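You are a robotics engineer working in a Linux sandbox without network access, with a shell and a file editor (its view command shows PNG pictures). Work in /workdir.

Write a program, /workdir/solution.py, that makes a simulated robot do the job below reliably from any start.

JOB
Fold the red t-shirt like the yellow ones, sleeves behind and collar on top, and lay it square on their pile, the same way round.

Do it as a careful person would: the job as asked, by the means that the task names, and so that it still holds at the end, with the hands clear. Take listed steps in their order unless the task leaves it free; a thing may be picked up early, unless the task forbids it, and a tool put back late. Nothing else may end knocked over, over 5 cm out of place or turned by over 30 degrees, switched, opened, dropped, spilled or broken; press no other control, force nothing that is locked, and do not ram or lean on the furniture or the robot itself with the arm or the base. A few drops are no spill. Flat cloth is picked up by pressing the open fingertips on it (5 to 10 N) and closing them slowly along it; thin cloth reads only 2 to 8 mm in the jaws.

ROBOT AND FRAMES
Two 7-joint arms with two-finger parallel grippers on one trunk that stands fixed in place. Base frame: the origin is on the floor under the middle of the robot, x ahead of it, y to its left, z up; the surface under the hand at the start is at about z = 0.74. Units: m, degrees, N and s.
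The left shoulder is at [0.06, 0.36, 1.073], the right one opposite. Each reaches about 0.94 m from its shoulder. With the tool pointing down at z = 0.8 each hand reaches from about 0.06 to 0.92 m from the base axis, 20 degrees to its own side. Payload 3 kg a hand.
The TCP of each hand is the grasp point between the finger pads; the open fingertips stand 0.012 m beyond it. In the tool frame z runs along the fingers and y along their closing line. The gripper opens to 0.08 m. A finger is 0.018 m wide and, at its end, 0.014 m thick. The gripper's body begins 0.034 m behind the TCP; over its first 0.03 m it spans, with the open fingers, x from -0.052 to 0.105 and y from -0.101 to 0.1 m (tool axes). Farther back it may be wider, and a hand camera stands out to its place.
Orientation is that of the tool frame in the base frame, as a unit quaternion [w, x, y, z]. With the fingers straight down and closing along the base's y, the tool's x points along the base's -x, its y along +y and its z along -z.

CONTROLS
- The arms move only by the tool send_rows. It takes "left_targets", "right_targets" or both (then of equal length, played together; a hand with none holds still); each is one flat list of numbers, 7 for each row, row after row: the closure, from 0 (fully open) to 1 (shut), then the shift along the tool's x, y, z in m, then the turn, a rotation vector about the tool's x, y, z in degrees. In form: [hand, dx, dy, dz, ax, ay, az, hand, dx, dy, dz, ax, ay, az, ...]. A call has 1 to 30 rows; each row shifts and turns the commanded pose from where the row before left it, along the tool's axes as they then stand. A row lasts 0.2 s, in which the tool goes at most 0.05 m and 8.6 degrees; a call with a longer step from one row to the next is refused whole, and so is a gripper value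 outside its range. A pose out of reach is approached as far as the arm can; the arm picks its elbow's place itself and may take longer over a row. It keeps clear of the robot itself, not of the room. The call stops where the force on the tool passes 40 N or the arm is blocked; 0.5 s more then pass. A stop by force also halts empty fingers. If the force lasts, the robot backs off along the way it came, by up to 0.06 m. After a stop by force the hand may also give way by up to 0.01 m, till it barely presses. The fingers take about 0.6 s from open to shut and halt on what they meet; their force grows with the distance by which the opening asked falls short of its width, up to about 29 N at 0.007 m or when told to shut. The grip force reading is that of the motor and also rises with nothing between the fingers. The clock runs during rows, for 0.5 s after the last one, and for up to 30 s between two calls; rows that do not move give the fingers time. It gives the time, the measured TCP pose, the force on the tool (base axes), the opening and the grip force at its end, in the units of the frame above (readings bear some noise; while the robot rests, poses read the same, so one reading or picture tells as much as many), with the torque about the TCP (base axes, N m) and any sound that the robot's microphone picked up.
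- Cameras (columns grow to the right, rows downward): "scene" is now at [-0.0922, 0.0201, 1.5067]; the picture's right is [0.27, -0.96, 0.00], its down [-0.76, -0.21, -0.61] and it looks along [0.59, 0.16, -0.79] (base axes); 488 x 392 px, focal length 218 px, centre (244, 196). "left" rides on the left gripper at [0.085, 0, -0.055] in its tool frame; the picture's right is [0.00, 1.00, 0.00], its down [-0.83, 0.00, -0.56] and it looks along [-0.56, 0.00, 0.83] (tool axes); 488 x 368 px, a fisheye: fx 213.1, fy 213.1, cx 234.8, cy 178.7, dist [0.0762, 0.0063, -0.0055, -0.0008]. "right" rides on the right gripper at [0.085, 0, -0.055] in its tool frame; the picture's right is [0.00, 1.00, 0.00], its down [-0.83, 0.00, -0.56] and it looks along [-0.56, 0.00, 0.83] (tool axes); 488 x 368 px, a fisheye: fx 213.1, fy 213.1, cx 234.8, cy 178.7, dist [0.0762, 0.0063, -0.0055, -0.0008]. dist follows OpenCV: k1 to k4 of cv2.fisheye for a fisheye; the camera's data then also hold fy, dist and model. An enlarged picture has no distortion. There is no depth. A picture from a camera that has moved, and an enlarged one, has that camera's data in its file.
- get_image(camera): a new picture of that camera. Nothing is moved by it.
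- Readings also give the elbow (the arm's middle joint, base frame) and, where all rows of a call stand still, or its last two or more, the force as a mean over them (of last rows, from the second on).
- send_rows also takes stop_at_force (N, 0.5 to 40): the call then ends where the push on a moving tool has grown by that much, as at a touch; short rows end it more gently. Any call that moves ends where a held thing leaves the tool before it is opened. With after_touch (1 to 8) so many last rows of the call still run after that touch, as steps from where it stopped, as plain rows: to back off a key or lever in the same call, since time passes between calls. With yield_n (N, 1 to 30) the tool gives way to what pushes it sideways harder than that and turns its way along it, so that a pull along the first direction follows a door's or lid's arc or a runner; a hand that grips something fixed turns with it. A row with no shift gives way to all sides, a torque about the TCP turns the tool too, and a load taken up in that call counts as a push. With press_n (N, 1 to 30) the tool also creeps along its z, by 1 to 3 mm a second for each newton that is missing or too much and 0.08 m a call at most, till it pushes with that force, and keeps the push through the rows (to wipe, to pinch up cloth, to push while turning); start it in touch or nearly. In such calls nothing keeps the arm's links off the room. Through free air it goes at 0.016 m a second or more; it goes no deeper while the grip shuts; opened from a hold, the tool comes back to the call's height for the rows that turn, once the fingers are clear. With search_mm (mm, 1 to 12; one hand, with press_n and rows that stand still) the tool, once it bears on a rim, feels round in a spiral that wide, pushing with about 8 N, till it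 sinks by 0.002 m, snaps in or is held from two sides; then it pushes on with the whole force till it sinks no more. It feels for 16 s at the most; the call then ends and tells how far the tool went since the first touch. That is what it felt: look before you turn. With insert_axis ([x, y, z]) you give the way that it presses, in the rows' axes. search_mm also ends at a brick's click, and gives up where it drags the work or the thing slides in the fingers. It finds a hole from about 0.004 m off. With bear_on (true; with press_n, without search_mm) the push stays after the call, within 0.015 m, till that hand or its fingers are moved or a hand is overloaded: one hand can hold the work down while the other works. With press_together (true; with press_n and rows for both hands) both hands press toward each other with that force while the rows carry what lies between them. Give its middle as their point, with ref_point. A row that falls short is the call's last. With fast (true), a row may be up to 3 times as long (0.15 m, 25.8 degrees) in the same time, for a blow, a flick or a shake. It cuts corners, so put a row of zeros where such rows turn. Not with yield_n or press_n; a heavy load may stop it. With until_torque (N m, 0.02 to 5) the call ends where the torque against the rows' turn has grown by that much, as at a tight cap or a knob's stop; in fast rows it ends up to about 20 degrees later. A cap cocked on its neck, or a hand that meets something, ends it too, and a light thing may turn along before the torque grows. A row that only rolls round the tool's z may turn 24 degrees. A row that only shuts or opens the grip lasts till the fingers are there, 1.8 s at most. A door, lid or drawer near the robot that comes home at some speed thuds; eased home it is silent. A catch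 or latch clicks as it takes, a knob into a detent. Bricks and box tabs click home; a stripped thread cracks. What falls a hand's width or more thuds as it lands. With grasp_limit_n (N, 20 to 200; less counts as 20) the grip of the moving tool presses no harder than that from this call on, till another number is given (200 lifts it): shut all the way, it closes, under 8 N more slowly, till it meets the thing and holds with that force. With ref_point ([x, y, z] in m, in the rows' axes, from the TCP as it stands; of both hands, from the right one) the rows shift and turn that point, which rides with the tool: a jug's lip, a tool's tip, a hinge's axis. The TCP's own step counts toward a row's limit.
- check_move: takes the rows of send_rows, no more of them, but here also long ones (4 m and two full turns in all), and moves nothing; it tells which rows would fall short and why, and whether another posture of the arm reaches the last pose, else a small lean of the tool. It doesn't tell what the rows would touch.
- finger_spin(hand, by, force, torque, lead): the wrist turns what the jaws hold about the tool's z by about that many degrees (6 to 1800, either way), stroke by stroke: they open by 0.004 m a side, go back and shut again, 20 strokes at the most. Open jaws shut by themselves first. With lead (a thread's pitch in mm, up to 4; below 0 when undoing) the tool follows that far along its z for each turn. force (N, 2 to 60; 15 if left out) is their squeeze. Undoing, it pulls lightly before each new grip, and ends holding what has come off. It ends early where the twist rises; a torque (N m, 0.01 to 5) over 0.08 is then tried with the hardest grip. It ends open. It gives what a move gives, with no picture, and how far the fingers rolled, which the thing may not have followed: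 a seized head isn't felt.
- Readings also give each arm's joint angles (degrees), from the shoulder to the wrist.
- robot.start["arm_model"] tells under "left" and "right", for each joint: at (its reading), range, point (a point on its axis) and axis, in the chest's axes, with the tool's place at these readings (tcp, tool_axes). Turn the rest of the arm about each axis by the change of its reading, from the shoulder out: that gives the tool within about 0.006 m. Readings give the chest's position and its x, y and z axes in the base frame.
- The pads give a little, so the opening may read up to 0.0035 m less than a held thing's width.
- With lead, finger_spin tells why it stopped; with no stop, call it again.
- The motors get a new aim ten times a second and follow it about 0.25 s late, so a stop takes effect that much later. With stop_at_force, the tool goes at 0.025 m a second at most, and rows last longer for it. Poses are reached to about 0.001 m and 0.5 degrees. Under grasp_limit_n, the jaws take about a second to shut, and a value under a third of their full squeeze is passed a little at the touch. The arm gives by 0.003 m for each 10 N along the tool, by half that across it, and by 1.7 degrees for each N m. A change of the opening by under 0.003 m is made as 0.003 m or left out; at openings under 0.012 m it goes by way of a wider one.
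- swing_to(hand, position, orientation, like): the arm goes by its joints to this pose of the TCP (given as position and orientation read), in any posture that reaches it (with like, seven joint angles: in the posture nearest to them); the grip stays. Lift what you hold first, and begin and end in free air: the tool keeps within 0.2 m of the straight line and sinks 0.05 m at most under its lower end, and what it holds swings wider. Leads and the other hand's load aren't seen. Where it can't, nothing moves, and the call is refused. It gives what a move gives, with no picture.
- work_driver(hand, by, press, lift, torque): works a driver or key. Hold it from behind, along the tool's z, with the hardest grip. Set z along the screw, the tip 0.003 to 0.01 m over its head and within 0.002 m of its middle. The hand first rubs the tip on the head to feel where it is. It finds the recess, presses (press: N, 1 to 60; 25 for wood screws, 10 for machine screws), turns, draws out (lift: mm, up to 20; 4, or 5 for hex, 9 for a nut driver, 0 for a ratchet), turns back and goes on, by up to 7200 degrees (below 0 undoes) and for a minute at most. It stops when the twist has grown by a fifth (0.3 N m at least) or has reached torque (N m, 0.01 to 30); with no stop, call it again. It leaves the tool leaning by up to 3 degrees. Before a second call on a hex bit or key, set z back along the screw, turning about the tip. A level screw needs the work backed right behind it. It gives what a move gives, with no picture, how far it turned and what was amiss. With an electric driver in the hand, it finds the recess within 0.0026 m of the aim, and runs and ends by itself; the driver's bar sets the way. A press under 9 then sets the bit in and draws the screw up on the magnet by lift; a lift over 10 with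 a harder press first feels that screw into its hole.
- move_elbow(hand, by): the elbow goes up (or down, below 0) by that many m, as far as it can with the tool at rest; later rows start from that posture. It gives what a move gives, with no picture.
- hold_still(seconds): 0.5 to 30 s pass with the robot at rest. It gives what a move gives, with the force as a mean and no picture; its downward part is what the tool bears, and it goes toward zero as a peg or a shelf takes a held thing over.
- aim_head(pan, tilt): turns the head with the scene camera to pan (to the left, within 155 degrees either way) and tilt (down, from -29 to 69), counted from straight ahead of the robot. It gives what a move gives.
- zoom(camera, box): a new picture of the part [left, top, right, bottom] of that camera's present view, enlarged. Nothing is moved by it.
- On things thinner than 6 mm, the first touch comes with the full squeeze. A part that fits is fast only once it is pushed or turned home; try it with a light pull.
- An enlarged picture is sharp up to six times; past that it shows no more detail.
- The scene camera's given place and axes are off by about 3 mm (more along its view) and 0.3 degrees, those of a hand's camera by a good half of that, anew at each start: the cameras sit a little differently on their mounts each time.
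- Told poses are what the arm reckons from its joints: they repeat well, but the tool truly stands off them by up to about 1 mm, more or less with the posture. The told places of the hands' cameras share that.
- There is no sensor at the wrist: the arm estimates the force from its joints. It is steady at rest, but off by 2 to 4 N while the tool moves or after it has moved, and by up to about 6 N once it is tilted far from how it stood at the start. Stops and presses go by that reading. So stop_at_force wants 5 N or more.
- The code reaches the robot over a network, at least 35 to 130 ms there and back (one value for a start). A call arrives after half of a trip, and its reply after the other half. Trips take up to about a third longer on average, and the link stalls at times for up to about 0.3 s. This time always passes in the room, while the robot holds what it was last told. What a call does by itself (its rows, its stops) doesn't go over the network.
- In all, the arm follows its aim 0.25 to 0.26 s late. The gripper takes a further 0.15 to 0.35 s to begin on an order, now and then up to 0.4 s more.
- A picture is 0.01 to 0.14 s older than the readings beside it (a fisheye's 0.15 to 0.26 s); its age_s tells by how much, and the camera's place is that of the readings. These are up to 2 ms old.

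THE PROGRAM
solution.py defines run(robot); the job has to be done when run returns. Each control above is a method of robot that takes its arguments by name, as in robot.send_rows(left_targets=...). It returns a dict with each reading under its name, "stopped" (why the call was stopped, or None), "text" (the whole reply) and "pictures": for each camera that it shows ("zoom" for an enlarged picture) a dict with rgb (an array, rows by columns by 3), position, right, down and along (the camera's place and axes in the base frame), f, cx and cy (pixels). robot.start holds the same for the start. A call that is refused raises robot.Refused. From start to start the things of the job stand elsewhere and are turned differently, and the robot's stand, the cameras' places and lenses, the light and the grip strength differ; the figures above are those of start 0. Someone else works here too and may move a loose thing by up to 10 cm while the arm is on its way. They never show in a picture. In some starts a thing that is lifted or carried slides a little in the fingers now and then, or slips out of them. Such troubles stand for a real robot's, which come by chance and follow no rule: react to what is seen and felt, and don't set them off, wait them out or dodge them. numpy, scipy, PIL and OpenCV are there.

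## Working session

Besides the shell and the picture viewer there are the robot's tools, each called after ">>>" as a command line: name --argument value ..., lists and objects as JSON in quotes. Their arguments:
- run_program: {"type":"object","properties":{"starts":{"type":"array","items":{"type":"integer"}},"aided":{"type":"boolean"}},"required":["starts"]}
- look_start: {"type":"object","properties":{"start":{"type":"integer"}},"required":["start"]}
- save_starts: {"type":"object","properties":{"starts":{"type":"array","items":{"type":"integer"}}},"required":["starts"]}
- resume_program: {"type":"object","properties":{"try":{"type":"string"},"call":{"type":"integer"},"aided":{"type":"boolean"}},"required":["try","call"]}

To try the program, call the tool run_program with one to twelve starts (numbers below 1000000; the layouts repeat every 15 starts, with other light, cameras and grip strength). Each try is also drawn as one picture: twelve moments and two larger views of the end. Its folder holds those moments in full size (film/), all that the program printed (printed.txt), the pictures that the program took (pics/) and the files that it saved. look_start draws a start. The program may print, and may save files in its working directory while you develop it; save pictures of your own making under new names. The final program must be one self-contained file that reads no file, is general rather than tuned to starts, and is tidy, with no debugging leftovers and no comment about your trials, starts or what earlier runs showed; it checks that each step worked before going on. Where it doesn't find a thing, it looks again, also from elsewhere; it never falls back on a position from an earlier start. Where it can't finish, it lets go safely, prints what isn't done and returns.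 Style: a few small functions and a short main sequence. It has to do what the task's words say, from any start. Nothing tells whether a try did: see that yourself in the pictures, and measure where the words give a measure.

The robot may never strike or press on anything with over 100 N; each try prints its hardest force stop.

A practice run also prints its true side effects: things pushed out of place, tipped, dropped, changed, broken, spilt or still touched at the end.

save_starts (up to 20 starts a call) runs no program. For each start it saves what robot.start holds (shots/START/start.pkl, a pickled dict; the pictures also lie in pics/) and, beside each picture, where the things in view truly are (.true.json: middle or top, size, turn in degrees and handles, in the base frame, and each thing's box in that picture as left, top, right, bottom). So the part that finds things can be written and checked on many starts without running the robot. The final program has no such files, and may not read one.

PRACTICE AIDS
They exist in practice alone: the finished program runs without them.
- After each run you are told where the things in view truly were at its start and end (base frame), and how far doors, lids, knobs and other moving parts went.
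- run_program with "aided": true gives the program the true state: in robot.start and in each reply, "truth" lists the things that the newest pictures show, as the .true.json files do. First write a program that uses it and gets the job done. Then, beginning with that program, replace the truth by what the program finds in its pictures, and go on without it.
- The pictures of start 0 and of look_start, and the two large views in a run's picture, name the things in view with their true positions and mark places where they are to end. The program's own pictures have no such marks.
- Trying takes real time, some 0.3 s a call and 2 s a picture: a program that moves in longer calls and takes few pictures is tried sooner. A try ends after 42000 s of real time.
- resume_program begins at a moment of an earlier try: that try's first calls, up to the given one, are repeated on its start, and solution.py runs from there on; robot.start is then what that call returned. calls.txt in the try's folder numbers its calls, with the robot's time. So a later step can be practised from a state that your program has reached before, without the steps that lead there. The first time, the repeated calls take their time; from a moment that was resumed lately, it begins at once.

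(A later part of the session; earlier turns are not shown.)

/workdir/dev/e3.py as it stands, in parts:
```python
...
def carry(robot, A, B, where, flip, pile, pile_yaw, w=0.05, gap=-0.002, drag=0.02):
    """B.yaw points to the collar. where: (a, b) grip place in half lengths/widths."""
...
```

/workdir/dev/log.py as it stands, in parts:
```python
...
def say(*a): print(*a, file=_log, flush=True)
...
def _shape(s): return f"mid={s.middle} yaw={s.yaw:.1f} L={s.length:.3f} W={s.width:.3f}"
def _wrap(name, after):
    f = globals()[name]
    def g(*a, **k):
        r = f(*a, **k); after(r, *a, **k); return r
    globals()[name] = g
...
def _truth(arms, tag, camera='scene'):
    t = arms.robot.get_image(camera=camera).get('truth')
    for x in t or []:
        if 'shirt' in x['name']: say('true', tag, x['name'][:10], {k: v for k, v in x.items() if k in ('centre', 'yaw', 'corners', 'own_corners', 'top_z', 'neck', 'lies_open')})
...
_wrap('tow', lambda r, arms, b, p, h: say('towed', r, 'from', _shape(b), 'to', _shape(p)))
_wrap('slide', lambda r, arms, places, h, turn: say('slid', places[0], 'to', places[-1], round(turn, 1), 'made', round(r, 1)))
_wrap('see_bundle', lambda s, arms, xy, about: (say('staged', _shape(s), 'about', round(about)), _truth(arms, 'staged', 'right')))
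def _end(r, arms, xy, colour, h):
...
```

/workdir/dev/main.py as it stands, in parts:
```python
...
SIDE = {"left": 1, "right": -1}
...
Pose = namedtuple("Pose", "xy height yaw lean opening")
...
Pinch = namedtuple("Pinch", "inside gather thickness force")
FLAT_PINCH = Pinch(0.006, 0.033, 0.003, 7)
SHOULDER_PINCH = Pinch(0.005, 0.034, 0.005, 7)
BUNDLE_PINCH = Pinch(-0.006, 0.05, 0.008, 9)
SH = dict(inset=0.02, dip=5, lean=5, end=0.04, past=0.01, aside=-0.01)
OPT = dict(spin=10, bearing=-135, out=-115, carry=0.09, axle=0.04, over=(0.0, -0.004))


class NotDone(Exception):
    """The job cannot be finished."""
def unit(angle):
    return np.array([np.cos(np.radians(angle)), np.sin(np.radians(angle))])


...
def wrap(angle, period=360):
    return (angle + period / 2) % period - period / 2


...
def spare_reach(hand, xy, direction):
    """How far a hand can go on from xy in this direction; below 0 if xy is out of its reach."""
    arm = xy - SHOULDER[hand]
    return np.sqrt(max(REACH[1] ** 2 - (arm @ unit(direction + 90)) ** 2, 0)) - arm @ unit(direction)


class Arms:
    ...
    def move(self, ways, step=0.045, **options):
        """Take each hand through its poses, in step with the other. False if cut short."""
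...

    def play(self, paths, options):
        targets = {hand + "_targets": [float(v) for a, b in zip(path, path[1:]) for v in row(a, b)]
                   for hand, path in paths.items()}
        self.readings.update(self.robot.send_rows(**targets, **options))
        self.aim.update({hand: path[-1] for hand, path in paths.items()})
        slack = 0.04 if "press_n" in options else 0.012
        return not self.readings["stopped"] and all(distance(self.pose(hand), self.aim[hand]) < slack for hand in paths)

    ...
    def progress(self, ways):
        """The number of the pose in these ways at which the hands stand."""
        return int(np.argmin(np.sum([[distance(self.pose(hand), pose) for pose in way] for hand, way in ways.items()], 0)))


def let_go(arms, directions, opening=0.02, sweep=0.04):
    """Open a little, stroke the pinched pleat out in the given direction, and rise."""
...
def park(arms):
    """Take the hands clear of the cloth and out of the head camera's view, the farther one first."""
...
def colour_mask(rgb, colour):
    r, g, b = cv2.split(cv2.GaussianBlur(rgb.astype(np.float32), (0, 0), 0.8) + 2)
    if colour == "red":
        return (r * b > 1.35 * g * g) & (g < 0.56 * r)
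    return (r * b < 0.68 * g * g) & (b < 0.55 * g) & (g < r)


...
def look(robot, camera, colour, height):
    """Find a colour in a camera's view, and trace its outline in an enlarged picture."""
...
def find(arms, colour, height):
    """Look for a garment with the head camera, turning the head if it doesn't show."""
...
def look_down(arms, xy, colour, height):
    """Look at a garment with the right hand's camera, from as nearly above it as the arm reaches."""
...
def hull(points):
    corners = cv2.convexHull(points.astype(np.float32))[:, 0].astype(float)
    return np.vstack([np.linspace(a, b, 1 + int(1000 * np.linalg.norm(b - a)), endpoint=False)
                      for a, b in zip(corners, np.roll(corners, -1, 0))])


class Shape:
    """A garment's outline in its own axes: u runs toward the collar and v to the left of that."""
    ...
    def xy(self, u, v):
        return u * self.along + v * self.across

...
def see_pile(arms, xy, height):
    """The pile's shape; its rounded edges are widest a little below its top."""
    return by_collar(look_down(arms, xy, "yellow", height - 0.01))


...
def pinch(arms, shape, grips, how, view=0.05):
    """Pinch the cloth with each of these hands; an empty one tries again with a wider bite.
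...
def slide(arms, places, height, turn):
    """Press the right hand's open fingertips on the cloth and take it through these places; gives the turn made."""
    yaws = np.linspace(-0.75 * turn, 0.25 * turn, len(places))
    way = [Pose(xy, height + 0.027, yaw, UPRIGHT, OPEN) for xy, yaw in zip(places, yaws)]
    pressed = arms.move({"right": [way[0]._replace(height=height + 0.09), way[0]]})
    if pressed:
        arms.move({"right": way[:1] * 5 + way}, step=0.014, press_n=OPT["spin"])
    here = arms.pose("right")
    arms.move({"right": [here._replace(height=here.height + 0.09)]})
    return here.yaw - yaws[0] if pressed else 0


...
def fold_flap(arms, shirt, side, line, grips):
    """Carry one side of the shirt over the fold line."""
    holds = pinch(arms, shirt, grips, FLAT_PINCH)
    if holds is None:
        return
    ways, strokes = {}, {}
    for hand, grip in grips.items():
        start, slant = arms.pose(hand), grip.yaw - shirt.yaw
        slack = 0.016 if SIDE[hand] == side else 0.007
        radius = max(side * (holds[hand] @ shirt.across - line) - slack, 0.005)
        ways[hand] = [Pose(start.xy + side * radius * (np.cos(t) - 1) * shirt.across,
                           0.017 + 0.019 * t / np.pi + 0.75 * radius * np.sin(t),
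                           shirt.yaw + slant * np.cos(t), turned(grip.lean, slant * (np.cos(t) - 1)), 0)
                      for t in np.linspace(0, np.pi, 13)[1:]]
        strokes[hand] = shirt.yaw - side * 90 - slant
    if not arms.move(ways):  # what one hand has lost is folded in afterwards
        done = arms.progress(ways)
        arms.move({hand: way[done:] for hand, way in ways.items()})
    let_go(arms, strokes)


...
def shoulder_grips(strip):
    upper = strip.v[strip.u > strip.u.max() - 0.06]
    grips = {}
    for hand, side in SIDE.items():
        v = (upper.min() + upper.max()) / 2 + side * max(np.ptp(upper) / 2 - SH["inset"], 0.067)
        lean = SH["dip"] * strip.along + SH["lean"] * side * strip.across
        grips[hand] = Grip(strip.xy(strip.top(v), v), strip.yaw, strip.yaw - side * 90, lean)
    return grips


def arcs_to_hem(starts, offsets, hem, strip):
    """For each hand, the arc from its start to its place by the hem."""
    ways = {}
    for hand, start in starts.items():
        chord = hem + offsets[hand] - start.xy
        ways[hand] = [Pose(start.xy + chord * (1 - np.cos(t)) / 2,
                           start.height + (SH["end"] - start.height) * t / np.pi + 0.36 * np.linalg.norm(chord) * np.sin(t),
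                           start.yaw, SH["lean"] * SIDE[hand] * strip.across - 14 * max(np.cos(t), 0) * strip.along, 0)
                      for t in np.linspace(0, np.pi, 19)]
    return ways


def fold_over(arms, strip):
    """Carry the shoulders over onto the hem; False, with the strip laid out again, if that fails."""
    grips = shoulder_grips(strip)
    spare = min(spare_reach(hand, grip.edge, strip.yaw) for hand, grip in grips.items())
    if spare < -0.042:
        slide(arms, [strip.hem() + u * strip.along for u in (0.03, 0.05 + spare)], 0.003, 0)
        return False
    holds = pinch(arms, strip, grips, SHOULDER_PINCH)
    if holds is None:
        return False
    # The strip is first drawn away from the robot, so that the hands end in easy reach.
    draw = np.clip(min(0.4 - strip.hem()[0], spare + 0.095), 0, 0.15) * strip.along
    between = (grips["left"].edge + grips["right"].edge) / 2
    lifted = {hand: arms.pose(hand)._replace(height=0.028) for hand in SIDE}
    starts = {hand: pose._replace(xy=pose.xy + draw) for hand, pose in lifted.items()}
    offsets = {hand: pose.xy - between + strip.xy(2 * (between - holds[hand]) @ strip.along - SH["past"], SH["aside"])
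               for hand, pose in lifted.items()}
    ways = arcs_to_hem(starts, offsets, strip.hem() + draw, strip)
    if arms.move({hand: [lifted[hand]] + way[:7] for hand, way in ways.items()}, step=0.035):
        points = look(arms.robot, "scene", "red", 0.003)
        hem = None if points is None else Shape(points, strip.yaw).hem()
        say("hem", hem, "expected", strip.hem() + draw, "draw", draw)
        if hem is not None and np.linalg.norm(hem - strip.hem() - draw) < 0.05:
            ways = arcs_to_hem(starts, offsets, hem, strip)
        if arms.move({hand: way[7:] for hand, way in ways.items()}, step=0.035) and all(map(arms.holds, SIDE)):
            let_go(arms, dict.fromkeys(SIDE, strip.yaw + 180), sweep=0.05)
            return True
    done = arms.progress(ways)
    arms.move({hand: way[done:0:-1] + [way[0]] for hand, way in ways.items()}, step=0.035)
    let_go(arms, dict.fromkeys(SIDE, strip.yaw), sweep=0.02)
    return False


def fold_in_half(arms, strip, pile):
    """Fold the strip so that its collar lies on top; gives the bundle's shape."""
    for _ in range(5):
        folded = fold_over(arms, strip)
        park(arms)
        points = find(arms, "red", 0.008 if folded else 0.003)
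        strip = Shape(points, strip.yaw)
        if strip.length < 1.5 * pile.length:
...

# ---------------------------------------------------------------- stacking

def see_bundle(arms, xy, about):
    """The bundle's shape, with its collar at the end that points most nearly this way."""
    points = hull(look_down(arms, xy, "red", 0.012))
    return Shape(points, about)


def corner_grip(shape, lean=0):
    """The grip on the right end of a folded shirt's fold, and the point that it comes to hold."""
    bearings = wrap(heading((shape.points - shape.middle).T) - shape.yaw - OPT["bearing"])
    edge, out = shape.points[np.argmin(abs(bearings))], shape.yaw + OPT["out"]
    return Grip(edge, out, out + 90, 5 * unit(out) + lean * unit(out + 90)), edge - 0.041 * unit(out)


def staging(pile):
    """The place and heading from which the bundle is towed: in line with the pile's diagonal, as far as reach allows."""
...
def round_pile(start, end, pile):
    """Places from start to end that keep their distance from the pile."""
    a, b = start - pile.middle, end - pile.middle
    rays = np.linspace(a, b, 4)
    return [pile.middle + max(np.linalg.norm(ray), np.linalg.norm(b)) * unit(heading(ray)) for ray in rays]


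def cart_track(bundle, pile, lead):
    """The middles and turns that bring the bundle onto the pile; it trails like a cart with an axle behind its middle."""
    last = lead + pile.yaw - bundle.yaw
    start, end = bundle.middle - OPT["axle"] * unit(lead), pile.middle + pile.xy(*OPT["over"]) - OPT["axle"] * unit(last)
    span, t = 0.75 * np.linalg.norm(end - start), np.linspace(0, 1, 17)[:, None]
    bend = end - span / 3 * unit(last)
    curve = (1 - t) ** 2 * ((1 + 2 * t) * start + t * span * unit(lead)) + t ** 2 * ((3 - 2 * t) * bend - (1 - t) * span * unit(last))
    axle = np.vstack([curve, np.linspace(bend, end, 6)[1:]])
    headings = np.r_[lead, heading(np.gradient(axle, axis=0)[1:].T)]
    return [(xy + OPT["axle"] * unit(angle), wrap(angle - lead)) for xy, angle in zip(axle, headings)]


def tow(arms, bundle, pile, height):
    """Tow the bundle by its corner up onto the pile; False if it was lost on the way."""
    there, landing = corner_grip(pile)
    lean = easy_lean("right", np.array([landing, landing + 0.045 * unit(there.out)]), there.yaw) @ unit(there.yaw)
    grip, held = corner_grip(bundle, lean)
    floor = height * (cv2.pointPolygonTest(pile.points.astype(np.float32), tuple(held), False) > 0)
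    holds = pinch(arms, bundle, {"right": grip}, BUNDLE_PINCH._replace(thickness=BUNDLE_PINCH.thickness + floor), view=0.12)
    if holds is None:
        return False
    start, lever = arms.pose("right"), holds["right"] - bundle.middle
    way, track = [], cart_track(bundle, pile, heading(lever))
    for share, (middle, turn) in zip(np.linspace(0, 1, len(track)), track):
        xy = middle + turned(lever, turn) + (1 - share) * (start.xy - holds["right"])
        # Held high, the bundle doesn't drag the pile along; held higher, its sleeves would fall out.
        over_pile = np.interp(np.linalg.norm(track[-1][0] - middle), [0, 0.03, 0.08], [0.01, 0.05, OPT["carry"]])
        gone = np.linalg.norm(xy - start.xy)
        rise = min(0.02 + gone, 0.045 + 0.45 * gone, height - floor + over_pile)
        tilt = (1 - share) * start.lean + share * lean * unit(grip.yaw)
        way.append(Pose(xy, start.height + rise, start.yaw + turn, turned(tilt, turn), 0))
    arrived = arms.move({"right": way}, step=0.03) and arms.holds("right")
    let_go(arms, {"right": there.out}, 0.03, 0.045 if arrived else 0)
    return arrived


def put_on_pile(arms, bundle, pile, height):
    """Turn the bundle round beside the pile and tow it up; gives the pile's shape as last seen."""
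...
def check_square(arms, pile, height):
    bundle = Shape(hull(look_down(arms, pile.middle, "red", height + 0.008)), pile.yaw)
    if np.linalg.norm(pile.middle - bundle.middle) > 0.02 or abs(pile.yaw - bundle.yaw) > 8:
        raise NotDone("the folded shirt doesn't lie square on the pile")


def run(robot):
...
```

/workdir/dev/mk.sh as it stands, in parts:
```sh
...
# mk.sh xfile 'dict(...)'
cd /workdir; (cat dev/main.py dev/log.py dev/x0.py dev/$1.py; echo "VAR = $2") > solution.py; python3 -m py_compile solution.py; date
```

```bash
cd /workdir && python3 - <<'EOF'
s=open('dev/main.py').read()
def rep(a,b,n=1):
    global s
    assert s.count(a)==n,(a,s.count(a)); s=s.replace(a,b)
rep("return (r * b > 1.35 * g * g) & (g < 0.56 * r)","return (r * b > 1.45 * g * g) & (g < 0.54 * r)")
rep('''SHOULDER_PINCH = Pinch(0.005, 0.034, 0.005, 7)''','''SHOULDER_PINCH = Pinch(0.006, 0.044, 0.005, 9)''')
rep('''SH = dict(inset=0.02, dip=5, lean=5, end=0.04, past=0.01, aside=-0.01)
OPT = dict(spin=10, bearing=-135, out=-115, carry=0.09, axle=0.04, over=(0.0, -0.004))
''','''
SHOULDER_LEAN = 5        # keeps the two wrists apart
LANDING = (0.008, -0.01)  # the shoulders are let go so far from the hem, along and across the shirt
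AXLE = 0.03              # a towed bundle turns about a point so far behind its middle
SQUARE = 0.025           # the bundle's edges may lie so far from the pile's
''')
rep('''press_n=OPT["spin"]''','press_n=10')
rep('''np.ptp(upper) / 2 - SH["inset"]''','np.ptp(upper) / 2 - 0.02')
rep('''lean = SH["dip"] * strip.along + SH["lean"] * side * strip.across''','lean = SHOULDER_LEAN * (strip.along + side * strip.across)')
rep('(SH["end"] - start.height)','(0.04 - start.height)')
rep('start.yaw, SH["lean"] * SIDE[hand]','start.yaw, SHOULDER_LEAN * SIDE[hand]')
rep('''    offsets = {hand: pose.xy - between + strip.xy(2 * (between - holds[hand]) @ strip.along - SH["past"], SH["aside"])
               for hand, pose in lifted.items()}
''','''    offsets = {hand: pose.xy - between + strip.xy(*LANDING) + 2 * (between - holds[hand]) @ strip.along * strip.along
               for hand, pose in lifted.items()}
''')
a=s.index('def fold_over(arms, strip):'); b=s.index('# ---------------------------------------------------------------- stacking')
old=s[a:b]
new='''def fold_over(arms, strip):
    """Carry the shoulders over onto the hem. If a hand loses them early, the strip is laid out again."""
    grips = shoulder_grips(strip)
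    spare = min(spare_reach(hand, grip.edge, strip.yaw) for hand, grip in grips.items())
    if spare < -0.042:  # out of reach: draw the strip nearer first
        slide(arms, [strip.hem() + u * strip.along for u in (0.03, 0.05 + spare)], 0.003, 0)
        return
    holds = pinch(arms, strip, grips, SHOULDER_PINCH)
    if holds is None:
        return
    # The strip is drawn away from the robot as it rises, so that the hands end in easy reach.
    draw = np.clip(min(0.4 - strip.hem()[0], spare + 0.095), 0, 0.15) * strip.along
    between = (grips["left"].edge + grips["right"].edge) / 2
    lifted = {hand: arms.pose(hand)._replace(height=0.028) for hand in SIDE}
    starts = {hand: pose._replace(xy=pose.xy + draw) for hand, pose in lifted.items()}
    offsets = {hand: pose.xy - between + strip.xy(*LANDING) + 2 * (between - holds[hand]) @ strip.along * strip.along
               for hand, pose in lifted.items()}
    ways = arcs_to_hem(starts, offsets, strip.hem() + draw, strip)
    if not arms.carry({hand: [lifted[hand]] + way[:7] for hand, way in ways.items()}, step=0.035):
        done = arms.progress(ways)
        arms.move({hand: way[done:0:-1] + way[:1] for hand, way in ways.items()}, step=0.035)
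        let_go(arms, dict.fromkeys(SIDE, strip.yaw), sweep=0.02)
        return
    points = look(arms.robot, "scene", "red", 0.003)
    hem = None if points is None else Shape(points, strip.yaw).hem()
    if hem is not None and np.linalg.norm(hem - strip.hem() - draw) < 0.05:
        ways = arcs_to_hem(starts, offsets, hem, strip)
    arms.finish({hand: way[7:] for hand, way in ways.items()}, step=0.035)
    let_go(arms, dict.fromkeys(SIDE, strip.yaw + 180), sweep=0.05)


def fold_in_half(arms, strip, pile):
    """Fold the strip so that its collar lies on top; gives the bundle's shape."""
    for _ in range(5):
        fold_over(arms, strip)
        park(arms)
        strip = Shape(find(arms, "red", 0.005), strip.yaw)
        if strip.length < 1.5 * pile.length:
            break
    if abs(strip.length - pile.length) > 0.05 or abs(strip.width - pile.width) > 0.05:
        raise NotDone("the shirt is not folded to the pile's size")
    return Shape(hull(strip.points), strip.yaw + 180)


'''
s=s[:a]+new+s[b:]
rep('''    def play(self, paths, options):''','''    def carry(self, ways, **options):
        """Move with cloth in the hands. False if cut short, or if a hand has lost it."""
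        return self.move(ways, **options) and all(map(self.holds, ways))

    def finish(self, ways, **options):
        """Move with cloth in the hands, and go on with what is left if a hand loses it."""
        if not self.move(ways, **options):
            done = self.progress(ways)
            self.move({hand: way[done:] for hand, way in ways.items()}, **options)

    def play(self, paths, options):''')
rep('''    if not arms.move(ways):  # what one hand has lost is folded in afterwards
        done = arms.progress(ways)
        arms.move({hand: way[done:] for hand, way in ways.items()})
''','''    arms.finish(ways)
''')
rep('shape.yaw - OPT["bearing"])','shape.yaw + 135)')
rep('shape.yaw + OPT["out"]','shape.yaw - 115')
rep('''    last = lead + pile.yaw - bundle.yaw
    start, end = bundle.middle - OPT["axle"] * unit(lead), pile.middle + pile.xy(*OPT["over"]) - OPT["axle"] * unit(last)
''','''    if np.linalg.norm(pile.middle - bundle.middle) < 0.15:
        return list(zip(np.linspace(bundle.middle, pile.middle, 12), np.linspace(0, pile.yaw - bundle.yaw, 12)))
    last = lead + pile.yaw - bundle.yaw
    start, end = bundle.middle - AXLE * unit(lead), pile.middle - AXLE * unit(last)
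''')
rep('xy + OPT["axle"] * unit(angle)','xy + AXLE * unit(angle)')
rep('''    floor = height * (cv2.pointPolygonTest(pile.points.astype(np.float32), tuple(held), False) > 0)
''','''    floor = height * (cv2.pointPolygonTest(pile.points.astype(np.float32), tuple(grip.edge), True) > -0.02)
''')
rep('grip, held = corner_grip(bundle, lean)','grip = corner_grip(bundle, lean)[0]')
rep('[0.01, 0.05, OPT["carry"]])','[0.029, 0.069, 0.109])')
rep('''        rise = min(0.02 + gone, 0.045 + 0.45 * gone, height - floor + over_pile)
''','''        level = min(start.height + min(0.02 + gone, 0.045 + 0.45 * gone), height + over_pile)
''')
rep('Pose(xy, start.height + rise, start.yaw + turn','Pose(xy, level, start.yaw + turn')
rep('''arrived = arms.move({"right": way}, step=0.03) and arms.holds("right")''','''arrived = arms.carry({"right": way}, step=0.03)''')
open('dev/main.py','w').write(s)
EOF
sed -n '/--- stacking/,$p' dev/main.py
```

```text
# ---------------------------------------------------------------- stacking

def see_bundle(arms, xy, about):
    """The bundle's shape, with its collar at the end that points most nearly this way."""
    points = hull(look_down(arms, xy, "red", 0.012))
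    return Shape(points, about)


def corner_grip(shape, lean=0):
    """The grip on the right end of a folded shirt's fold, and the point that it comes to hold."""
    bearings = wrap(heading((shape.points - shape.middle).T) - shape.yaw + 135)
    edge, out = shape.points[np.argmin(abs(bearings))], shape.yaw - 115
    return Grip(edge, out, out + 90, 5 * unit(out) + lean * unit(out + 90)), edge - 0.041 * unit(out)


def staging(pile):
    """The place and heading from which the bundle is towed: in line with the pile's diagonal, as far as reach allows."""
    line = heading(pile.middle - corner_grip(pile)[1])
    for swing in range(70):
        spot = pile.middle + 0.32 * unit(line + swing)
        if spare_reach("right", spot, 0) > -0.01:
            break
    return spot, pile.yaw + 2 * swing


def round_pile(start, end, pile):
    """Places from start to end that keep their distance from the pile."""
    a, b = start - pile.middle, end - pile.middle
    rays = np.linspace(a, b, 4)
    return [pile.middle + max(np.linalg.norm(ray), np.linalg.norm(b)) * unit(heading(ray)) for ray in rays]


def cart_track(bundle, pile, lead):
    """The middles and turns that bring the bundle onto the pile; it trails like a cart with an axle behind its middle."""
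    if np.linalg.norm(pile.middle - bundle.middle) < 0.15:
        return list(zip(np.linspace(bundle.middle, pile.middle, 12), np.linspace(0, pile.yaw - bundle.yaw, 12)))
    last = lead + pile.yaw - bundle.yaw
    start, end = bundle.middle - AXLE * unit(lead), pile.middle - AXLE * unit(last)
    span, t = 0.75 * np.linalg.norm(end - start), np.linspace(0, 1, 17)[:, None]
    bend = end - span / 3 * unit(last)
    curve = (1 - t) ** 2 * ((1 + 2 * t) * start + t * span * unit(lead)) + t ** 2 * ((3 - 2 * t) * bend - (1 - t) * span * unit(last))
    axle = np.vstack([curve, np.linspace(bend, end, 6)[1:]])
    headings = np.r_[lead, heading(np.gradient(axle, axis=0)[1:].T)]
    return [(xy + AXLE * unit(angle), wrap(angle - lead)) for xy, angle in zip(axle, headings)]


def tow(arms, bundle, pile, height):
    """Tow the bundle by its corner up onto the pile; False if it was lost on the way."""
    there, landing = corner_grip(pile)
    lean = easy_lean("right", np.array([landing, landing + 0.045 * unit(there.out)]), there.yaw) @ unit(there.yaw)
    grip = corner_grip(bundle, lean)[0]
    floor = height * (cv2.pointPolygonTest(pile.points.astype(np.float32), tuple(grip.edge), True) > -0.02)
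    holds = pinch(arms, bundle, {"right": grip}, BUNDLE_PINCH._replace(thickness=BUNDLE_PINCH.thickness + floor), view=0.12)
    if holds is None:
        return False
    start, lever = arms.pose("right"), holds["right"] - bundle.middle
    way, track = [], cart_track(bundle, pile, heading(lever))
    for share, (middle, turn) in zip(np.linspace(0, 1, len(track)), track):
        xy = middle + turned(lever, turn) + (1 - share) * (start.xy - holds["right"])
        # Held high, the bundle doesn't drag the pile along; held higher, its sleeves would fall out.
        over_pile = np.interp(np.linalg.norm(track[-1][0] - middle), [0, 0.03, 0.08], [0.029, 0.069, 0.109])
        gone = np.linalg.norm(xy - start.xy)
        level = min(start.height + min(0.02 + gone, 0.045 + 0.45 * gone), height + over_pile)
        tilt = (1 - share) * start.lean + share * lean * unit(grip.yaw)
        way.append(Pose(xy, level, start.yaw + turn, turned(tilt, turn), 0))
    arrived = arms.carry({"right": way}, step=0.03)
    let_go(arms, {"right": there.out}, 0.03, 0.045 if arrived else 0)
    return arrived


def put_on_pile(arms, bundle, pile, height):
    """Turn the bundle round beside the pile and tow it up; gives the pile's shape as last seen."""
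    for _ in range(6):
        apart = np.linalg.norm(bundle.middle - pile.middle) > 0.26
        if apart:
            pile = see_pile(arms, pile.middle, height)
        spot, yaw = staging(pile)
        turn = wrap(yaw - bundle.yaw + 90) - 90
        if apart and (abs(turn) > 20 or np.linalg.norm(spot - bundle.middle) > 0.06):
            about = bundle.yaw + slide(arms, round_pile(bundle.middle, spot, pile), 0.008, turn)
        elif tow(arms, bundle, pile, height):
            return pile
        else:
            about = bundle.yaw + wrap(pile.yaw - bundle.yaw) / 2
        bundle = see_bundle(arms, arms.pose("right").xy, about)
    raise NotDone("the folded shirt is not on the pile")


def check_square(arms, pile, height):
    bundle = Shape(hull(look_down(arms, pile.middle, "red", height + 0.008)), pile.yaw)
    if np.linalg.norm(pile.middle - bundle.middle) > 0.02 or abs(pile.yaw - bundle.yaw) > 8:
        raise NotDone("the folded shirt doesn't lie square on the pile")


def run(robot):
    arms = Arms(robot)
    try:
        pile, height = survey_pile(arms)
        strip = fold_sides(arms, pile.width - 0.005)
        bundle = fold_in_half(arms, strip, pile)
        pile = put_on_pile(arms, bundle, pile, height)
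        check_square(arms, pile, height)
    except (NotDone, robot.Refused) as reason:
        print("Not done:", reason)
        let_go(arms, dict.fromkeys(SIDE, 0), sweep=0)
    park(arms)
```

```bash
cd /workdir && python3 - <<'EOF'
s=open('dev/main.py').read()
def rep(a,b,n=1):
    global s
    assert s.count(a)==n,(a,s.count(a)); s=s.replace(a,b)
a=s.index('def see_bundle(arms'); b=s.index('def corner_grip')
s=s[:a]+'''def see_bundle(arms, xy, about, pile, height):
    """The shape of the bundle near xy, with its collar at the end that points most nearly this way."""
    level = np.interp(np.linalg.norm(xy - pile.middle), [0.1, 0.26], [height + 0.008, 0.012])
    return Shape(hull(look_down(arms, xy, "red", level)), about)


def lies_square(bundle, pile):
    u, v = bundle.points @ pile.along, bundle.points @ pile.across
    edges = np.array([end(mine) - end(its) for mine, its in ((u, pile.u), (v, pile.v)) for end in (np.min, np.max)])
    return abs(edges).max() < SQUARE and abs(wrap(bundle.yaw - pile.yaw)) < 10


'''+s[b:]
rep('''    if np.linalg.norm(pile.middle - bundle.middle) < 0.15:
        return list(zip(np.linspace(bundle.middle, pile.middle, 12), np.linspace(0, pile.yaw - bundle.yaw, 12)))
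    last = lead + pile.yaw - bundle.yaw
''','''    last = lead + wrap(pile.yaw - bundle.yaw)
    if np.linalg.norm(pile.middle - bundle.middle) < 0.15:
        return list(zip(np.linspace(bundle.middle, pile.middle, 12), np.linspace(0, last - lead, 12)))
''')
rep('''    """Tow the bundle by its corner up onto the pile; False if it was lost on the way."""''','''    """Tow the bundle by its corner up onto the pile; gives the middle and the turn at which it was left."""''')
rep('''    if holds is None:
        return False
    start, lever''','''    if holds is None:
        return bundle.middle, 0
    start, lever''')
rep('''    let_go(arms, {"right": there.out}, 0.03, 0.045 if arrived else 0)
    return arrived
''','''    left_at = track[arms.progress({"right": way})]
    let_go(arms, {"right": there.out}, 0.03, 0.045 if arrived else 0)
    return left_at
''')
a=s.index('def put_on_pile'); b=s.index('def run(robot)')
s=s[:a]+'''def put_on_pile(arms, bundle, pile, height):
    """Turn the bundle round beside the pile and tow it up, till it lies square on it."""
    for _ in range(7):
        gap = pile.middle - bundle.middle
        apart = np.linalg.norm(gap) > 0.26
        if apart:
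            pile = see_pile(arms, pile.middle, height)
        elif gap @ unit(bundle.yaw - 135) < max(0.7 * np.linalg.norm(gap), 0.015):
            break  # a pull at its corner would not bring it nearer
        spot, yaw = staging(pile)
        turn = wrap(yaw - bundle.yaw + 90) - 90
        if apart and (abs(turn) > 20 or np.linalg.norm(spot - bundle.middle) > 0.06):
            xy, turn = slide(arms, round_pile(bundle.middle, spot, pile), 0.008, turn)
        else:
            xy, turn = tow(arms, bundle, pile, height)
        bundle = see_bundle(arms, xy, bundle.yaw + turn, pile, height)
        if lies_square(bundle, pile):
            return
    raise NotDone("the folded shirt doesn't lie square on the pile")


'''+s[b:]
rep('''        pile = put_on_pile(arms, bundle, pile, height)
        check_square(arms, pile, height)
''','''        put_on_pile(arms, bundle, pile, height)
''')
rep('''    """Press the right hand's open fingertips on the cloth and take it through these places; gives the turn made."""''','''    """Press the right hand's open fingertips on the cloth and take it through these places; gives the place and turn reached."""''')
rep('''    return here.yaw - yaws[0] if pressed else 0''','''    return here.xy, here.yaw - yaws[0] if pressed else 0''')
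open('dev/main.py','w').write(s)
l=open('dev/log.py').read()
l=l.replace("say('slid', places[0], 'to', places[-1], round(turn, 1), 'made', round(r, 1))","say('slid', places[0], 'to', places[-1], round(turn, 1), 'made', r)")
l=l.replace("_wrap('see_bundle', lambda s, arms, xy, about: (say('staged', _shape(s), 'about', round(about)), _truth(arms, 'staged', 'right')))","_wrap('see_bundle', lambda s, arms, xy, about, p, h: (say('seen', _shape(s), 'about', round(about), 'square', lies_square(s, p)), np.linalg.norm(xy - p.middle) > 0.15 and _truth(arms, 'staged', 'right')))")
open('dev/log.py','w').write(l)
EOF
cat > dev/v8.py <<'EOF'
def vary(n):
    pass
EOF
cat dev/main.py dev/log.py dev/v8.py > solution.py; python3 dev/fake.py 0 1 2 3 4 5 6 7 8 9 10 11 12 13 14; for d in runs/014*; do grep -h towed $d/log.txt; done
```

```text
== 0 time 118 calls 87 stage 4 0X-gap:0.15 1X-gap:0.13 2X-gap:0.15 2r-open:0.78 end off [0.001 0.   ] 0.2
== 1 time 117 calls 86 stage 4 0X-gap:0.13 1X-gap:0.15 end off [-0.     0.002] 0.8
== 2 time 117 calls 86 stage 4 0X-gap:0.15 1X-gap:0.12 2X-gap:0.14 end off [ 0.001 -0.   ] 0.0
== 3 time 117 calls 86 stage 4 1X-gap:0.13 2X-gap:0.15 end off [0.001 0.001] -0.0
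== 4 time 119 calls 87 stage 4 0X-gap:0.11 1X-gap:0.13 end off [0.001 0.   ] -0.0
== 5 time 117 calls 86 stage 4 1X-gap:0.12 2X-gap:0.14 end off [-0.     0.001] 0.1
== 6 time 127 calls 93 stage 4 0X-gap:0.15 1X-gap:0.11 2X-gap:0.13 end off [0.    0.002] 0.5
== 7 time 118 calls 86 stage 4 1X-gap:0.08 2X-gap:0.10 2r-open:0.77 end off [0.    0.001] -0.0
== 8 time 118 calls 86 stage 4 1X-gap:0.13 end off [0.002 0.   ] -0.1
== 9 time 115 calls 86 stage 4 1X-gap:0.13 2X-gap:0.14 end off [0.    0.001] 0.1
== 10 time 119 calls 87 stage 4 0X-gap:0.13 1X-gap:0.15 3r-open:0.32 end off [-0.     0.001] 1.0
== 11 time 122 calls 87 stage 4 0X-gap:0.13 1X-gap:0.14 end off [0.001 0.001] 0.9
== 12 time 128 calls 93 stage 4 0X-gap:0.11 1X-gap:0.11 2X-gap:0.14 end off [-0.     0.001] 0.3
== 13 time 117 calls 86 stage 4  end off [ 0.001 -0.   ] -0.0
== 14 time 119 calls 87 stage 4 0X-gap:0.13 end off [0.002 0.   ] -0.1
towed True from mid=[ 0.8005 -0.1644] yaw=22.2 L=0.224 W=0.184 to mid=[ 0.5527 -0.3677] yaw=-14.6 L=0.222 W=0.183
towed True from mid=[ 0.7566 -0.2954] yaw=12.6 L=0.231 W=0.187 to mid=[ 0.4968 -0.5102] yaw=5.7 L=0.222 W=0.184
towed True from mid=[ 0.752  -0.1075] yaw=15.2 L=0.236 W=0.190 to mid=[ 0.5222 -0.3403] yaw=10.8 L=0.220 W=0.182
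towed True from mid=[ 0.6755 -0.3178] yaw=8.1 L=0.227 W=0.189 to mid=[ 0.4307 -0.5414] yaw=7.6 L=0.218 W=0.180
towed True from mid=[ 0.7934 -0.2447] yaw=21.2 L=0.233 W=0.193 to mid=[ 0.5662 -0.4787] yaw=9.8 L=0.221 W=0.184
towed True from mid=[ 0.6014 -0.2093] yaw=28.7 L=0.231 W=0.191 to mid=[ 0.4375 -0.4891] yaw=24.6 L=0.223 W=0.185
towed True from mid=[ 0.6177 -0.2152] yaw=28.9 L=0.226 W=0.193 to mid=[ 0.4526 -0.4915] yaw=24.7 L=0.222 W=0.183
towed True from mid=[ 0.7016 -0.2676] yaw=-13.8 L=0.232 W=0.191 to mid=[ 0.395  -0.3719] yaw=-17.5 L=0.223 W=0.184
towed True from mid=[ 0.7831 -0.4183] yaw=-27.3 L=0.227 W=0.192 to mid=[ 0.4415 -0.4423] yaw=-31.2 L=0.220 W=0.181
towed True from mid=[ 0.6468 -0.2012] yaw=17.4 L=0.231 W=0.183 to mid=[ 0.4284 -0.4389] yaw=11.4 L=0.221 W=0.183
towed True from mid=[ 0.8157 -0.2402] yaw=26.0 L=0.230 W=0.189 to mid=[ 0.5621 -0.436 ] yaw=-20.8 L=0.222 W=0.184
towed True from mid=[ 0.803  -0.1662] yaw=23.9 L=0.228 W=0.189 to mid=[ 0.556  -0.3691] yaw=-14.3 L=0.220 W=0.181
```

>>> run_program --starts '[61,66,68,73,74,75,89,69,65,72,67,71]' --aided true

```text
start 61: the program ran to its end; ended at 135 s after 86 calls; force stops 0; side effects: none; picture: runs/018_start61/film.png
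truly, at the start (base frame, m): small red t-shirt middle [0.494, 0.025, 0.742], its own corners (two of the hem, then the upper outer ends) [[0.241, -0.106, 0.742], [0.289, 0.223, 0.742], [0.644, 0.258, 0.743], [0.571, -0.241, 0.743]], the middle of its top edge [0.695, -0.004, 0.742], 100% lying open; folded yellow t-shirt middle [0.403, -0.41, 0.771], turned -74.0 degrees; folded yellow t-shirt middle [0.413, -0.398, 0.75], turned -77.0 degrees
truly, at the end (base frame, m): small red t-shirt middle [0.387, -0.405, 0.793], its own corners (two of the hem, then the upper outer ends) [[0.475, -0.357, 0.796], [0.474, -0.394, 0.791], [0.412, -0.358, 0.799], [0.384, -0.373, 0.791]], the middle of its top edge [0.492, -0.374, 0.79], 26% lying open; folded yellow t-shirt middle [0.403, -0.41, 0.771], turned -74.0 degrees; folded yellow t-shirt middle [0.413, -0.398, 0.75], turned -77.0 degrees

start 66: the program ran to its end; ended at 148 s after 93 calls; force stops 0; side effects: none; picture: runs/018_start66/film.png
truly, at the start (base frame, m): small red t-shirt middle [0.565, 0.046, 0.742], its own corners (two of the hem, then the upper outer ends) [[0.357, -0.149, 0.742], [0.314, 0.181, 0.742], [0.647, 0.311, 0.743], [0.711, -0.19, 0.743]], the middle of its top edge [0.766, 0.072, 0.742], 100% lying open; folded yellow t-shirt middle [0.402, -0.435, 0.771], turned -78.0 degrees; folded yellow t-shirt middle [0.413, -0.422, 0.75], turned -80.0 degrees
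truly, at the end (base frame, m): small red t-shirt middle [0.394, -0.427, 0.793], its own corners (two of the hem, then the upper outer ends) [[0.482, -0.374, 0.791], [0.49, -0.442, 0.791], [0.426, -0.396, 0.787], [0.367, -0.34, 0.788]], the middle of its top edge [0.501, -0.405, 0.787], 28% lying open; folded yellow t-shirt middle [0.402, -0.435, 0.771], turned -78.0 degrees; folded yellow t-shirt middle [0.413, -0.422, 0.75], turned -80.0 degrees

start 68: the program ran to its end; ended at 143 s after 86 calls; force stops 0; side effects: none; picture: runs/018_start68/film.png
truly, at the start (base frame, m): small red t-shirt middle [0.505, 0.008, 0.742], its own corners (two of the hem, then the upper outer ends) [[0.294, -0.184, 0.742], [0.256, 0.147, 0.742], [0.591, 0.272, 0.743], [0.648, -0.23, 0.743]], the middle of its top edge [0.707, 0.031, 0.742], 100% lying open; folded yellow t-shirt middle [0.409, -0.464, 0.771], turned -65.0 degrees; folded yellow t-shirt middle [0.416, -0.459, 0.75], turned -67.0 degrees
truly, at the end (base frame, m): small red t-shirt middle [0.393, -0.472, 0.793], its own corners (two of the hem, then the upper outer ends) [[0.469, -0.393, 0.797], [0.492, -0.453, 0.791], [0.392, -0.421, 0.807], [0.369, -0.419, 0.791]], the middle of its top edge [0.487, -0.418, 0.792], 28% lying open; folded yellow t-shirt middle [0.409, -0.464, 0.771], turned -65.0 degrees; folded yellow t-shirt middle [0.416, -0.459, 0.75], turned -67.0 degrees

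start 73: the program ran to its end; ended at 137 s after 86 calls; force stops 0; side effects: none; picture: runs/018_start73/film.png
truly, at the start (base frame, m): small red t-shirt middle [0.479, -0.087, 0.742], its own corners (two of the hem, then the upper outer ends) [[0.24, -0.242, 0.742], [0.256, 0.09, 0.742], [0.606, 0.159, 0.743], [0.581, -0.345, 0.743]], the middle of its top edge [0.682, -0.097, 0.742], 100% lying open; folded yellow t-shirt middle [0.462, -0.485, 0.771], turned -78.0 degrees; folded yellow t-shirt middle [0.473, -0.473, 0.75], turned -80.0 degrees
truly, at the end (base frame, m): small red t-shirt middle [0.451, -0.485, 0.794], its own corners (two of the hem, then the upper outer ends) [[0.544, -0.435, 0.791], [0.553, -0.499, 0.791], [0.462, -0.432, 0.805], [0.448, -0.435, 0.791]], the middle of its top edge [0.557, -0.465, 0.789], 27% lying open; folded yellow t-shirt middle [0.462, -0.486, 0.771], turned -78.0 degrees; folded yellow t-shirt middle [0.473, -0.473, 0.75], turned -80.0 degrees

start 74: the program ran to its end; ended at 139 s after 87 calls; force stops 0; side effects: none; picture: runs/018_start74/film.png
truly, at the start (base frame, m): small red t-shirt middle [0.52, 0.033, 0.742], its own corners (two of the hem, then the upper outer ends) [[0.283, -0.126, 0.742], [0.294, 0.207, 0.742], [0.643, 0.282, 0.743], [0.627, -0.223, 0.743]], the middle of its top edge [0.723, 0.027, 0.742], 100% lying open; folded yellow t-shirt middle [0.565, -0.439, 0.771], turned -111.0 degrees; folded yellow t-shirt middle [0.574, -0.435, 0.75], turned -114.0 degrees
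truly, at the end (base frame, m): small red t-shirt middle [0.549, -0.447, 0.794], its own corners (two of the hem, then the upper outer ends) [[0.654, -0.465, 0.789], [0.627, -0.5, 0.79], [0.592, -0.42, 0.795], [0.558, -0.486, 0.791]], the middle of its top edge [0.645, -0.494, 0.789], 27% lying open; folded yellow t-shirt middle [0.565, -0.439, 0.771], turned -111.0 degrees; folded yellow t-shirt middle [0.574, -0.435, 0.75], turned -114.0 degrees
truly, parts that move: small spray bottle trigger turns from 0 (shut) to 20 (open) degrees: -0 at the start, -0 to -0 on the way, -0 at the end

start 75: the program ran to its end; ended at 143 s after 87 calls; force stops 0; side effects: none; picture: runs/018_start75/film.png
truly, at the start (base frame, m): small red t-shirt middle [0.537, 0.089, 0.742], its own corners (two of the hem, then the upper outer ends) [[0.328, -0.105, 0.742], [0.287, 0.225, 0.742], [0.62, 0.354, 0.743], [0.682, -0.147, 0.743]], the middle of its top edge [0.738, 0.114, 0.742], 100% lying open; folded yellow t-shirt middle [0.556, -0.37, 0.771], turned -105.0 degrees; folded yellow t-shirt middle [0.566, -0.37, 0.75], turned -107.0 degrees
truly, at the end (base frame, m): small red t-shirt middle [0.55, -0.365, 0.794], its own corners (two of the hem, then the upper outer ends) [[0.646, -0.37, 0.791], [0.629, -0.425, 0.791], [0.594, -0.343, 0.801], [0.56, -0.269, 0.794]], the middle of its top edge [0.655, -0.396, 0.785], 27% lying open; folded yellow t-shirt middle [0.556, -0.37, 0.771], turned -105.0 degrees; folded yellow t-shirt middle [0.566, -0.37, 0.75], turned -107.0 degrees
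truly, parts that move: small spray bottle trigger turns from 0 (shut) to 20 (open) degrees: -0 at the start, -0 to -0 on the way, -0 at the end

start 89: the program ran to its end; ended at 155 s after 87 calls; force stops 0; side effects: none; picture: runs/018_start89/film.png
truly, at the start (base frame, m): small red t-shirt middle [0.52, 0.033, 0.742], its own corners (two of the hem, then the upper outer ends) [[0.283, -0.126, 0.742], [0.294, 0.207, 0.742], [0.643, 0.282, 0.743], [0.627, -0.223, 0.743]], the middle of its top edge [0.723, 0.027, 0.742], 100% lying open; folded yellow t-shirt middle [0.565, -0.439, 0.771], turned -111.0 degrees; folded yellow t-shirt middle [0.574, -0.435, 0.75], turned -114.0 degrees
truly, at the end (base frame, m): small red t-shirt middle [0.549, -0.449, 0.794], its own corners (two of the hem, then the upper outer ends) [[0.646, -0.456, 0.791], [0.618, -0.496, 0.792], [0.595, -0.41, 0.802], [0.587, -0.471, 0.786]], the middle of its top edge [0.65, -0.489, 0.783], 27% lying open; folded yellow t-shirt middle [0.565, -0.439, 0.771], turned -111.0 degrees; folded yellow t-shirt middle [0.574, -0.435, 0.75], turned -114.0 degrees
truly, parts that move: small spray bottle trigger turns from 0 (shut) to 20 (open) degrees: -0 at the start, -0 to -0 on the way, -0 at the end

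start 69: the program ran to its end; ended at 137 s after 86 calls; force stops 0; side effects: none; picture: runs/018_start69/film.png
truly, at the start (base frame, m): small red t-shirt middle [0.536, -0.095, 0.742], its own corners (two of the hem, then the upper outer ends) [[0.307, -0.265, 0.742], [0.302, 0.068, 0.742], [0.647, 0.159, 0.743], [0.654, -0.346, 0.743]], the middle of its top edge [0.739, -0.092, 0.742], 100% lying open; folded yellow t-shirt middle [0.455, -0.49, 0.771], turned -66.0 degrees; folded yellow t-shirt middle [0.462, -0.483, 0.75], turned -68.0 degrees
truly, at the end (base frame, m): small red t-shirt middle [0.444, -0.488, 0.794], its own corners (two of the hem, then the upper outer ends) [[0.524, -0.433, 0.794], [0.546, -0.485, 0.79], [0.448, -0.436, 0.801], [0.484, -0.489, 0.794]], the middle of its top edge [0.542, -0.448, 0.79], 27% lying open; folded yellow t-shirt middle [0.455, -0.49, 0.771], turned -66.0 degrees; folded yellow t-shirt middle [0.462, -0.483, 0.75], turned -68.0 degrees

start 65: the program ran to its end; ended at 136 s after 87 calls; force stops 0; side effects: none; picture: runs/018_start65/film.png
truly, at the start (base frame, m): small red t-shirt middle [0.526, -0.022, 0.742], its own corners (two of the hem, then the upper outer ends) [[0.31, -0.209, 0.742], [0.281, 0.123, 0.742], [0.618, 0.239, 0.743], [0.663, -0.263, 0.743]], the middle of its top edge [0.728, -0.004, 0.742], 100% lying open; folded yellow t-shirt middle [0.569, -0.475, 0.771], turned -80.0 degrees; folded yellow t-shirt middle [0.58, -0.463, 0.75], turned -83.0 degrees
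truly, at the end (base frame, m): small red t-shirt middle [0.558, -0.468, 0.795], its own corners (two of the hem, then the upper outer ends) [[0.657, -0.435, 0.796], [0.656, -0.487, 0.791], [0.574, -0.423, 0.8], [0.554, -0.437, 0.792]], the middle of its top edge [0.662, -0.444, 0.796], 27% lying open; folded yellow t-shirt middle [0.569, -0.475, 0.771], turned -80.0 degrees; folded yellow t-shirt middle [0.58, -0.463, 0.75], turned -83.0 degrees
truly, parts that move: small spray bottle trigger turns from 0 (shut) to 20 (open) degrees: -0 at the start, -0 to -0 on the way, -0 at the end

start 72: the program ran to its end; ended at 166 s after 93 calls; force stops 0; side effects: none; picture: runs/018_start72/film.png
truly, at the start (base frame, m): small red t-shirt middle [0.599, 0.054, 0.742], its own corners (two of the hem, then the upper outer ends) [[0.374, -0.12, 0.742], [0.362, 0.213, 0.742], [0.705, 0.311, 0.743], [0.722, -0.194, 0.743]], the middle of its top edge [0.802, 0.062, 0.742], 100% lying open; folded yellow t-shirt middle [0.431, -0.437, 0.771], turned -79.0 degrees; folded yellow t-shirt middle [0.442, -0.425, 0.75], turned -81.0 degrees
truly, at the end (base frame, m): small red t-shirt middle [0.416, -0.451, 0.795], its own corners (two of the hem, then the upper outer ends) [[0.503, -0.392, 0.794], [0.502, -0.443, 0.793], [0.446, -0.403, 0.792], [0.379, -0.361, 0.792]], the middle of its top edge [0.525, -0.425, 0.787], 27% lying open; folded yellow t-shirt middle [0.431, -0.437, 0.771], turned -79.0 degrees; folded yellow t-shirt middle [0.442, -0.425, 0.75], turned -81.0 degrees

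start 67: the program ran to its end; ended at 146 s after 86 calls; force stops 0; side effects: none; picture: runs/018_start67/film.png
truly, at the start (base frame, m): small red t-shirt middle [0.547, -0.022, 0.742], its own corners (two of the hem, then the upper outer ends) [[0.4, -0.267, 0.742], [0.268, 0.038, 0.742], [0.552, 0.255, 0.743], [0.752, -0.208, 0.743]], the middle of its top edge [0.733, 0.058, 0.742], 100% lying open; folded yellow t-shirt middle [0.44, -0.491, 0.771], turned -66.0 degrees; folded yellow t-shirt middle [0.447, -0.485, 0.75], turned -68.0 degrees
truly, at the end (base frame, m): small red t-shirt middle [0.427, -0.491, 0.794], its own corners (two of the hem, then the upper outer ends) [[0.506, -0.428, 0.789], [0.514, -0.47, 0.792], [0.429, -0.431, 0.802], [0.408, -0.456, 0.789]], the middle of its top edge [0.529, -0.447, 0.786], 27% lying open; folded yellow t-shirt middle [0.44, -0.491, 0.771], turned -66.0 degrees; folded yellow t-shirt middle [0.447, -0.485, 0.75], turned -68.0 degrees

start 71: the program ran to its end; ended at 143 s after 87 calls; force stops 0; side effects: none; picture: runs/018_start71/film.png
truly, at the start (base frame, m): small red t-shirt middle [0.506, 0.029, 0.742], its own corners (two of the hem, then the upper outer ends) [[0.253, -0.102, 0.742], [0.301, 0.228, 0.742], [0.656, 0.262, 0.743], [0.583, -0.237, 0.743]], the middle of its top edge [0.707, 0.0, 0.742], 100% lying open; folded yellow t-shirt middle [0.439, -0.442, 0.771], turned -121.0 degrees; folded yellow t-shirt middle [0.448, -0.44, 0.75], turned -124.0 degrees
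truly, at the end (base frame, m): small red t-shirt middle [0.42, -0.44, 0.794], its own corners (two of the hem, then the upper outer ends) [[0.517, -0.465, 0.797], [0.487, -0.492, 0.792], [0.47, -0.417, 0.8], [0.442, -0.481, 0.789]], the middle of its top edge [0.513, -0.495, 0.787], 26% lying open; folded yellow t-shirt middle [0.439, -0.442, 0.771], turned -121.0 degrees; folded yellow t-shirt middle [0.448, -0.44, 0.75], turned -124.0 degrees; small spray bottle trigger middle [0.915, -0.631, 0.92], turned to -0.0 degrees (shut 0.0, open 20.0)
truly, parts that move: small spray bottle trigger turns from 0 (shut) to 20 (open) degrees: -0 at the start, -0 to -0 on the way, -0 at the end
```

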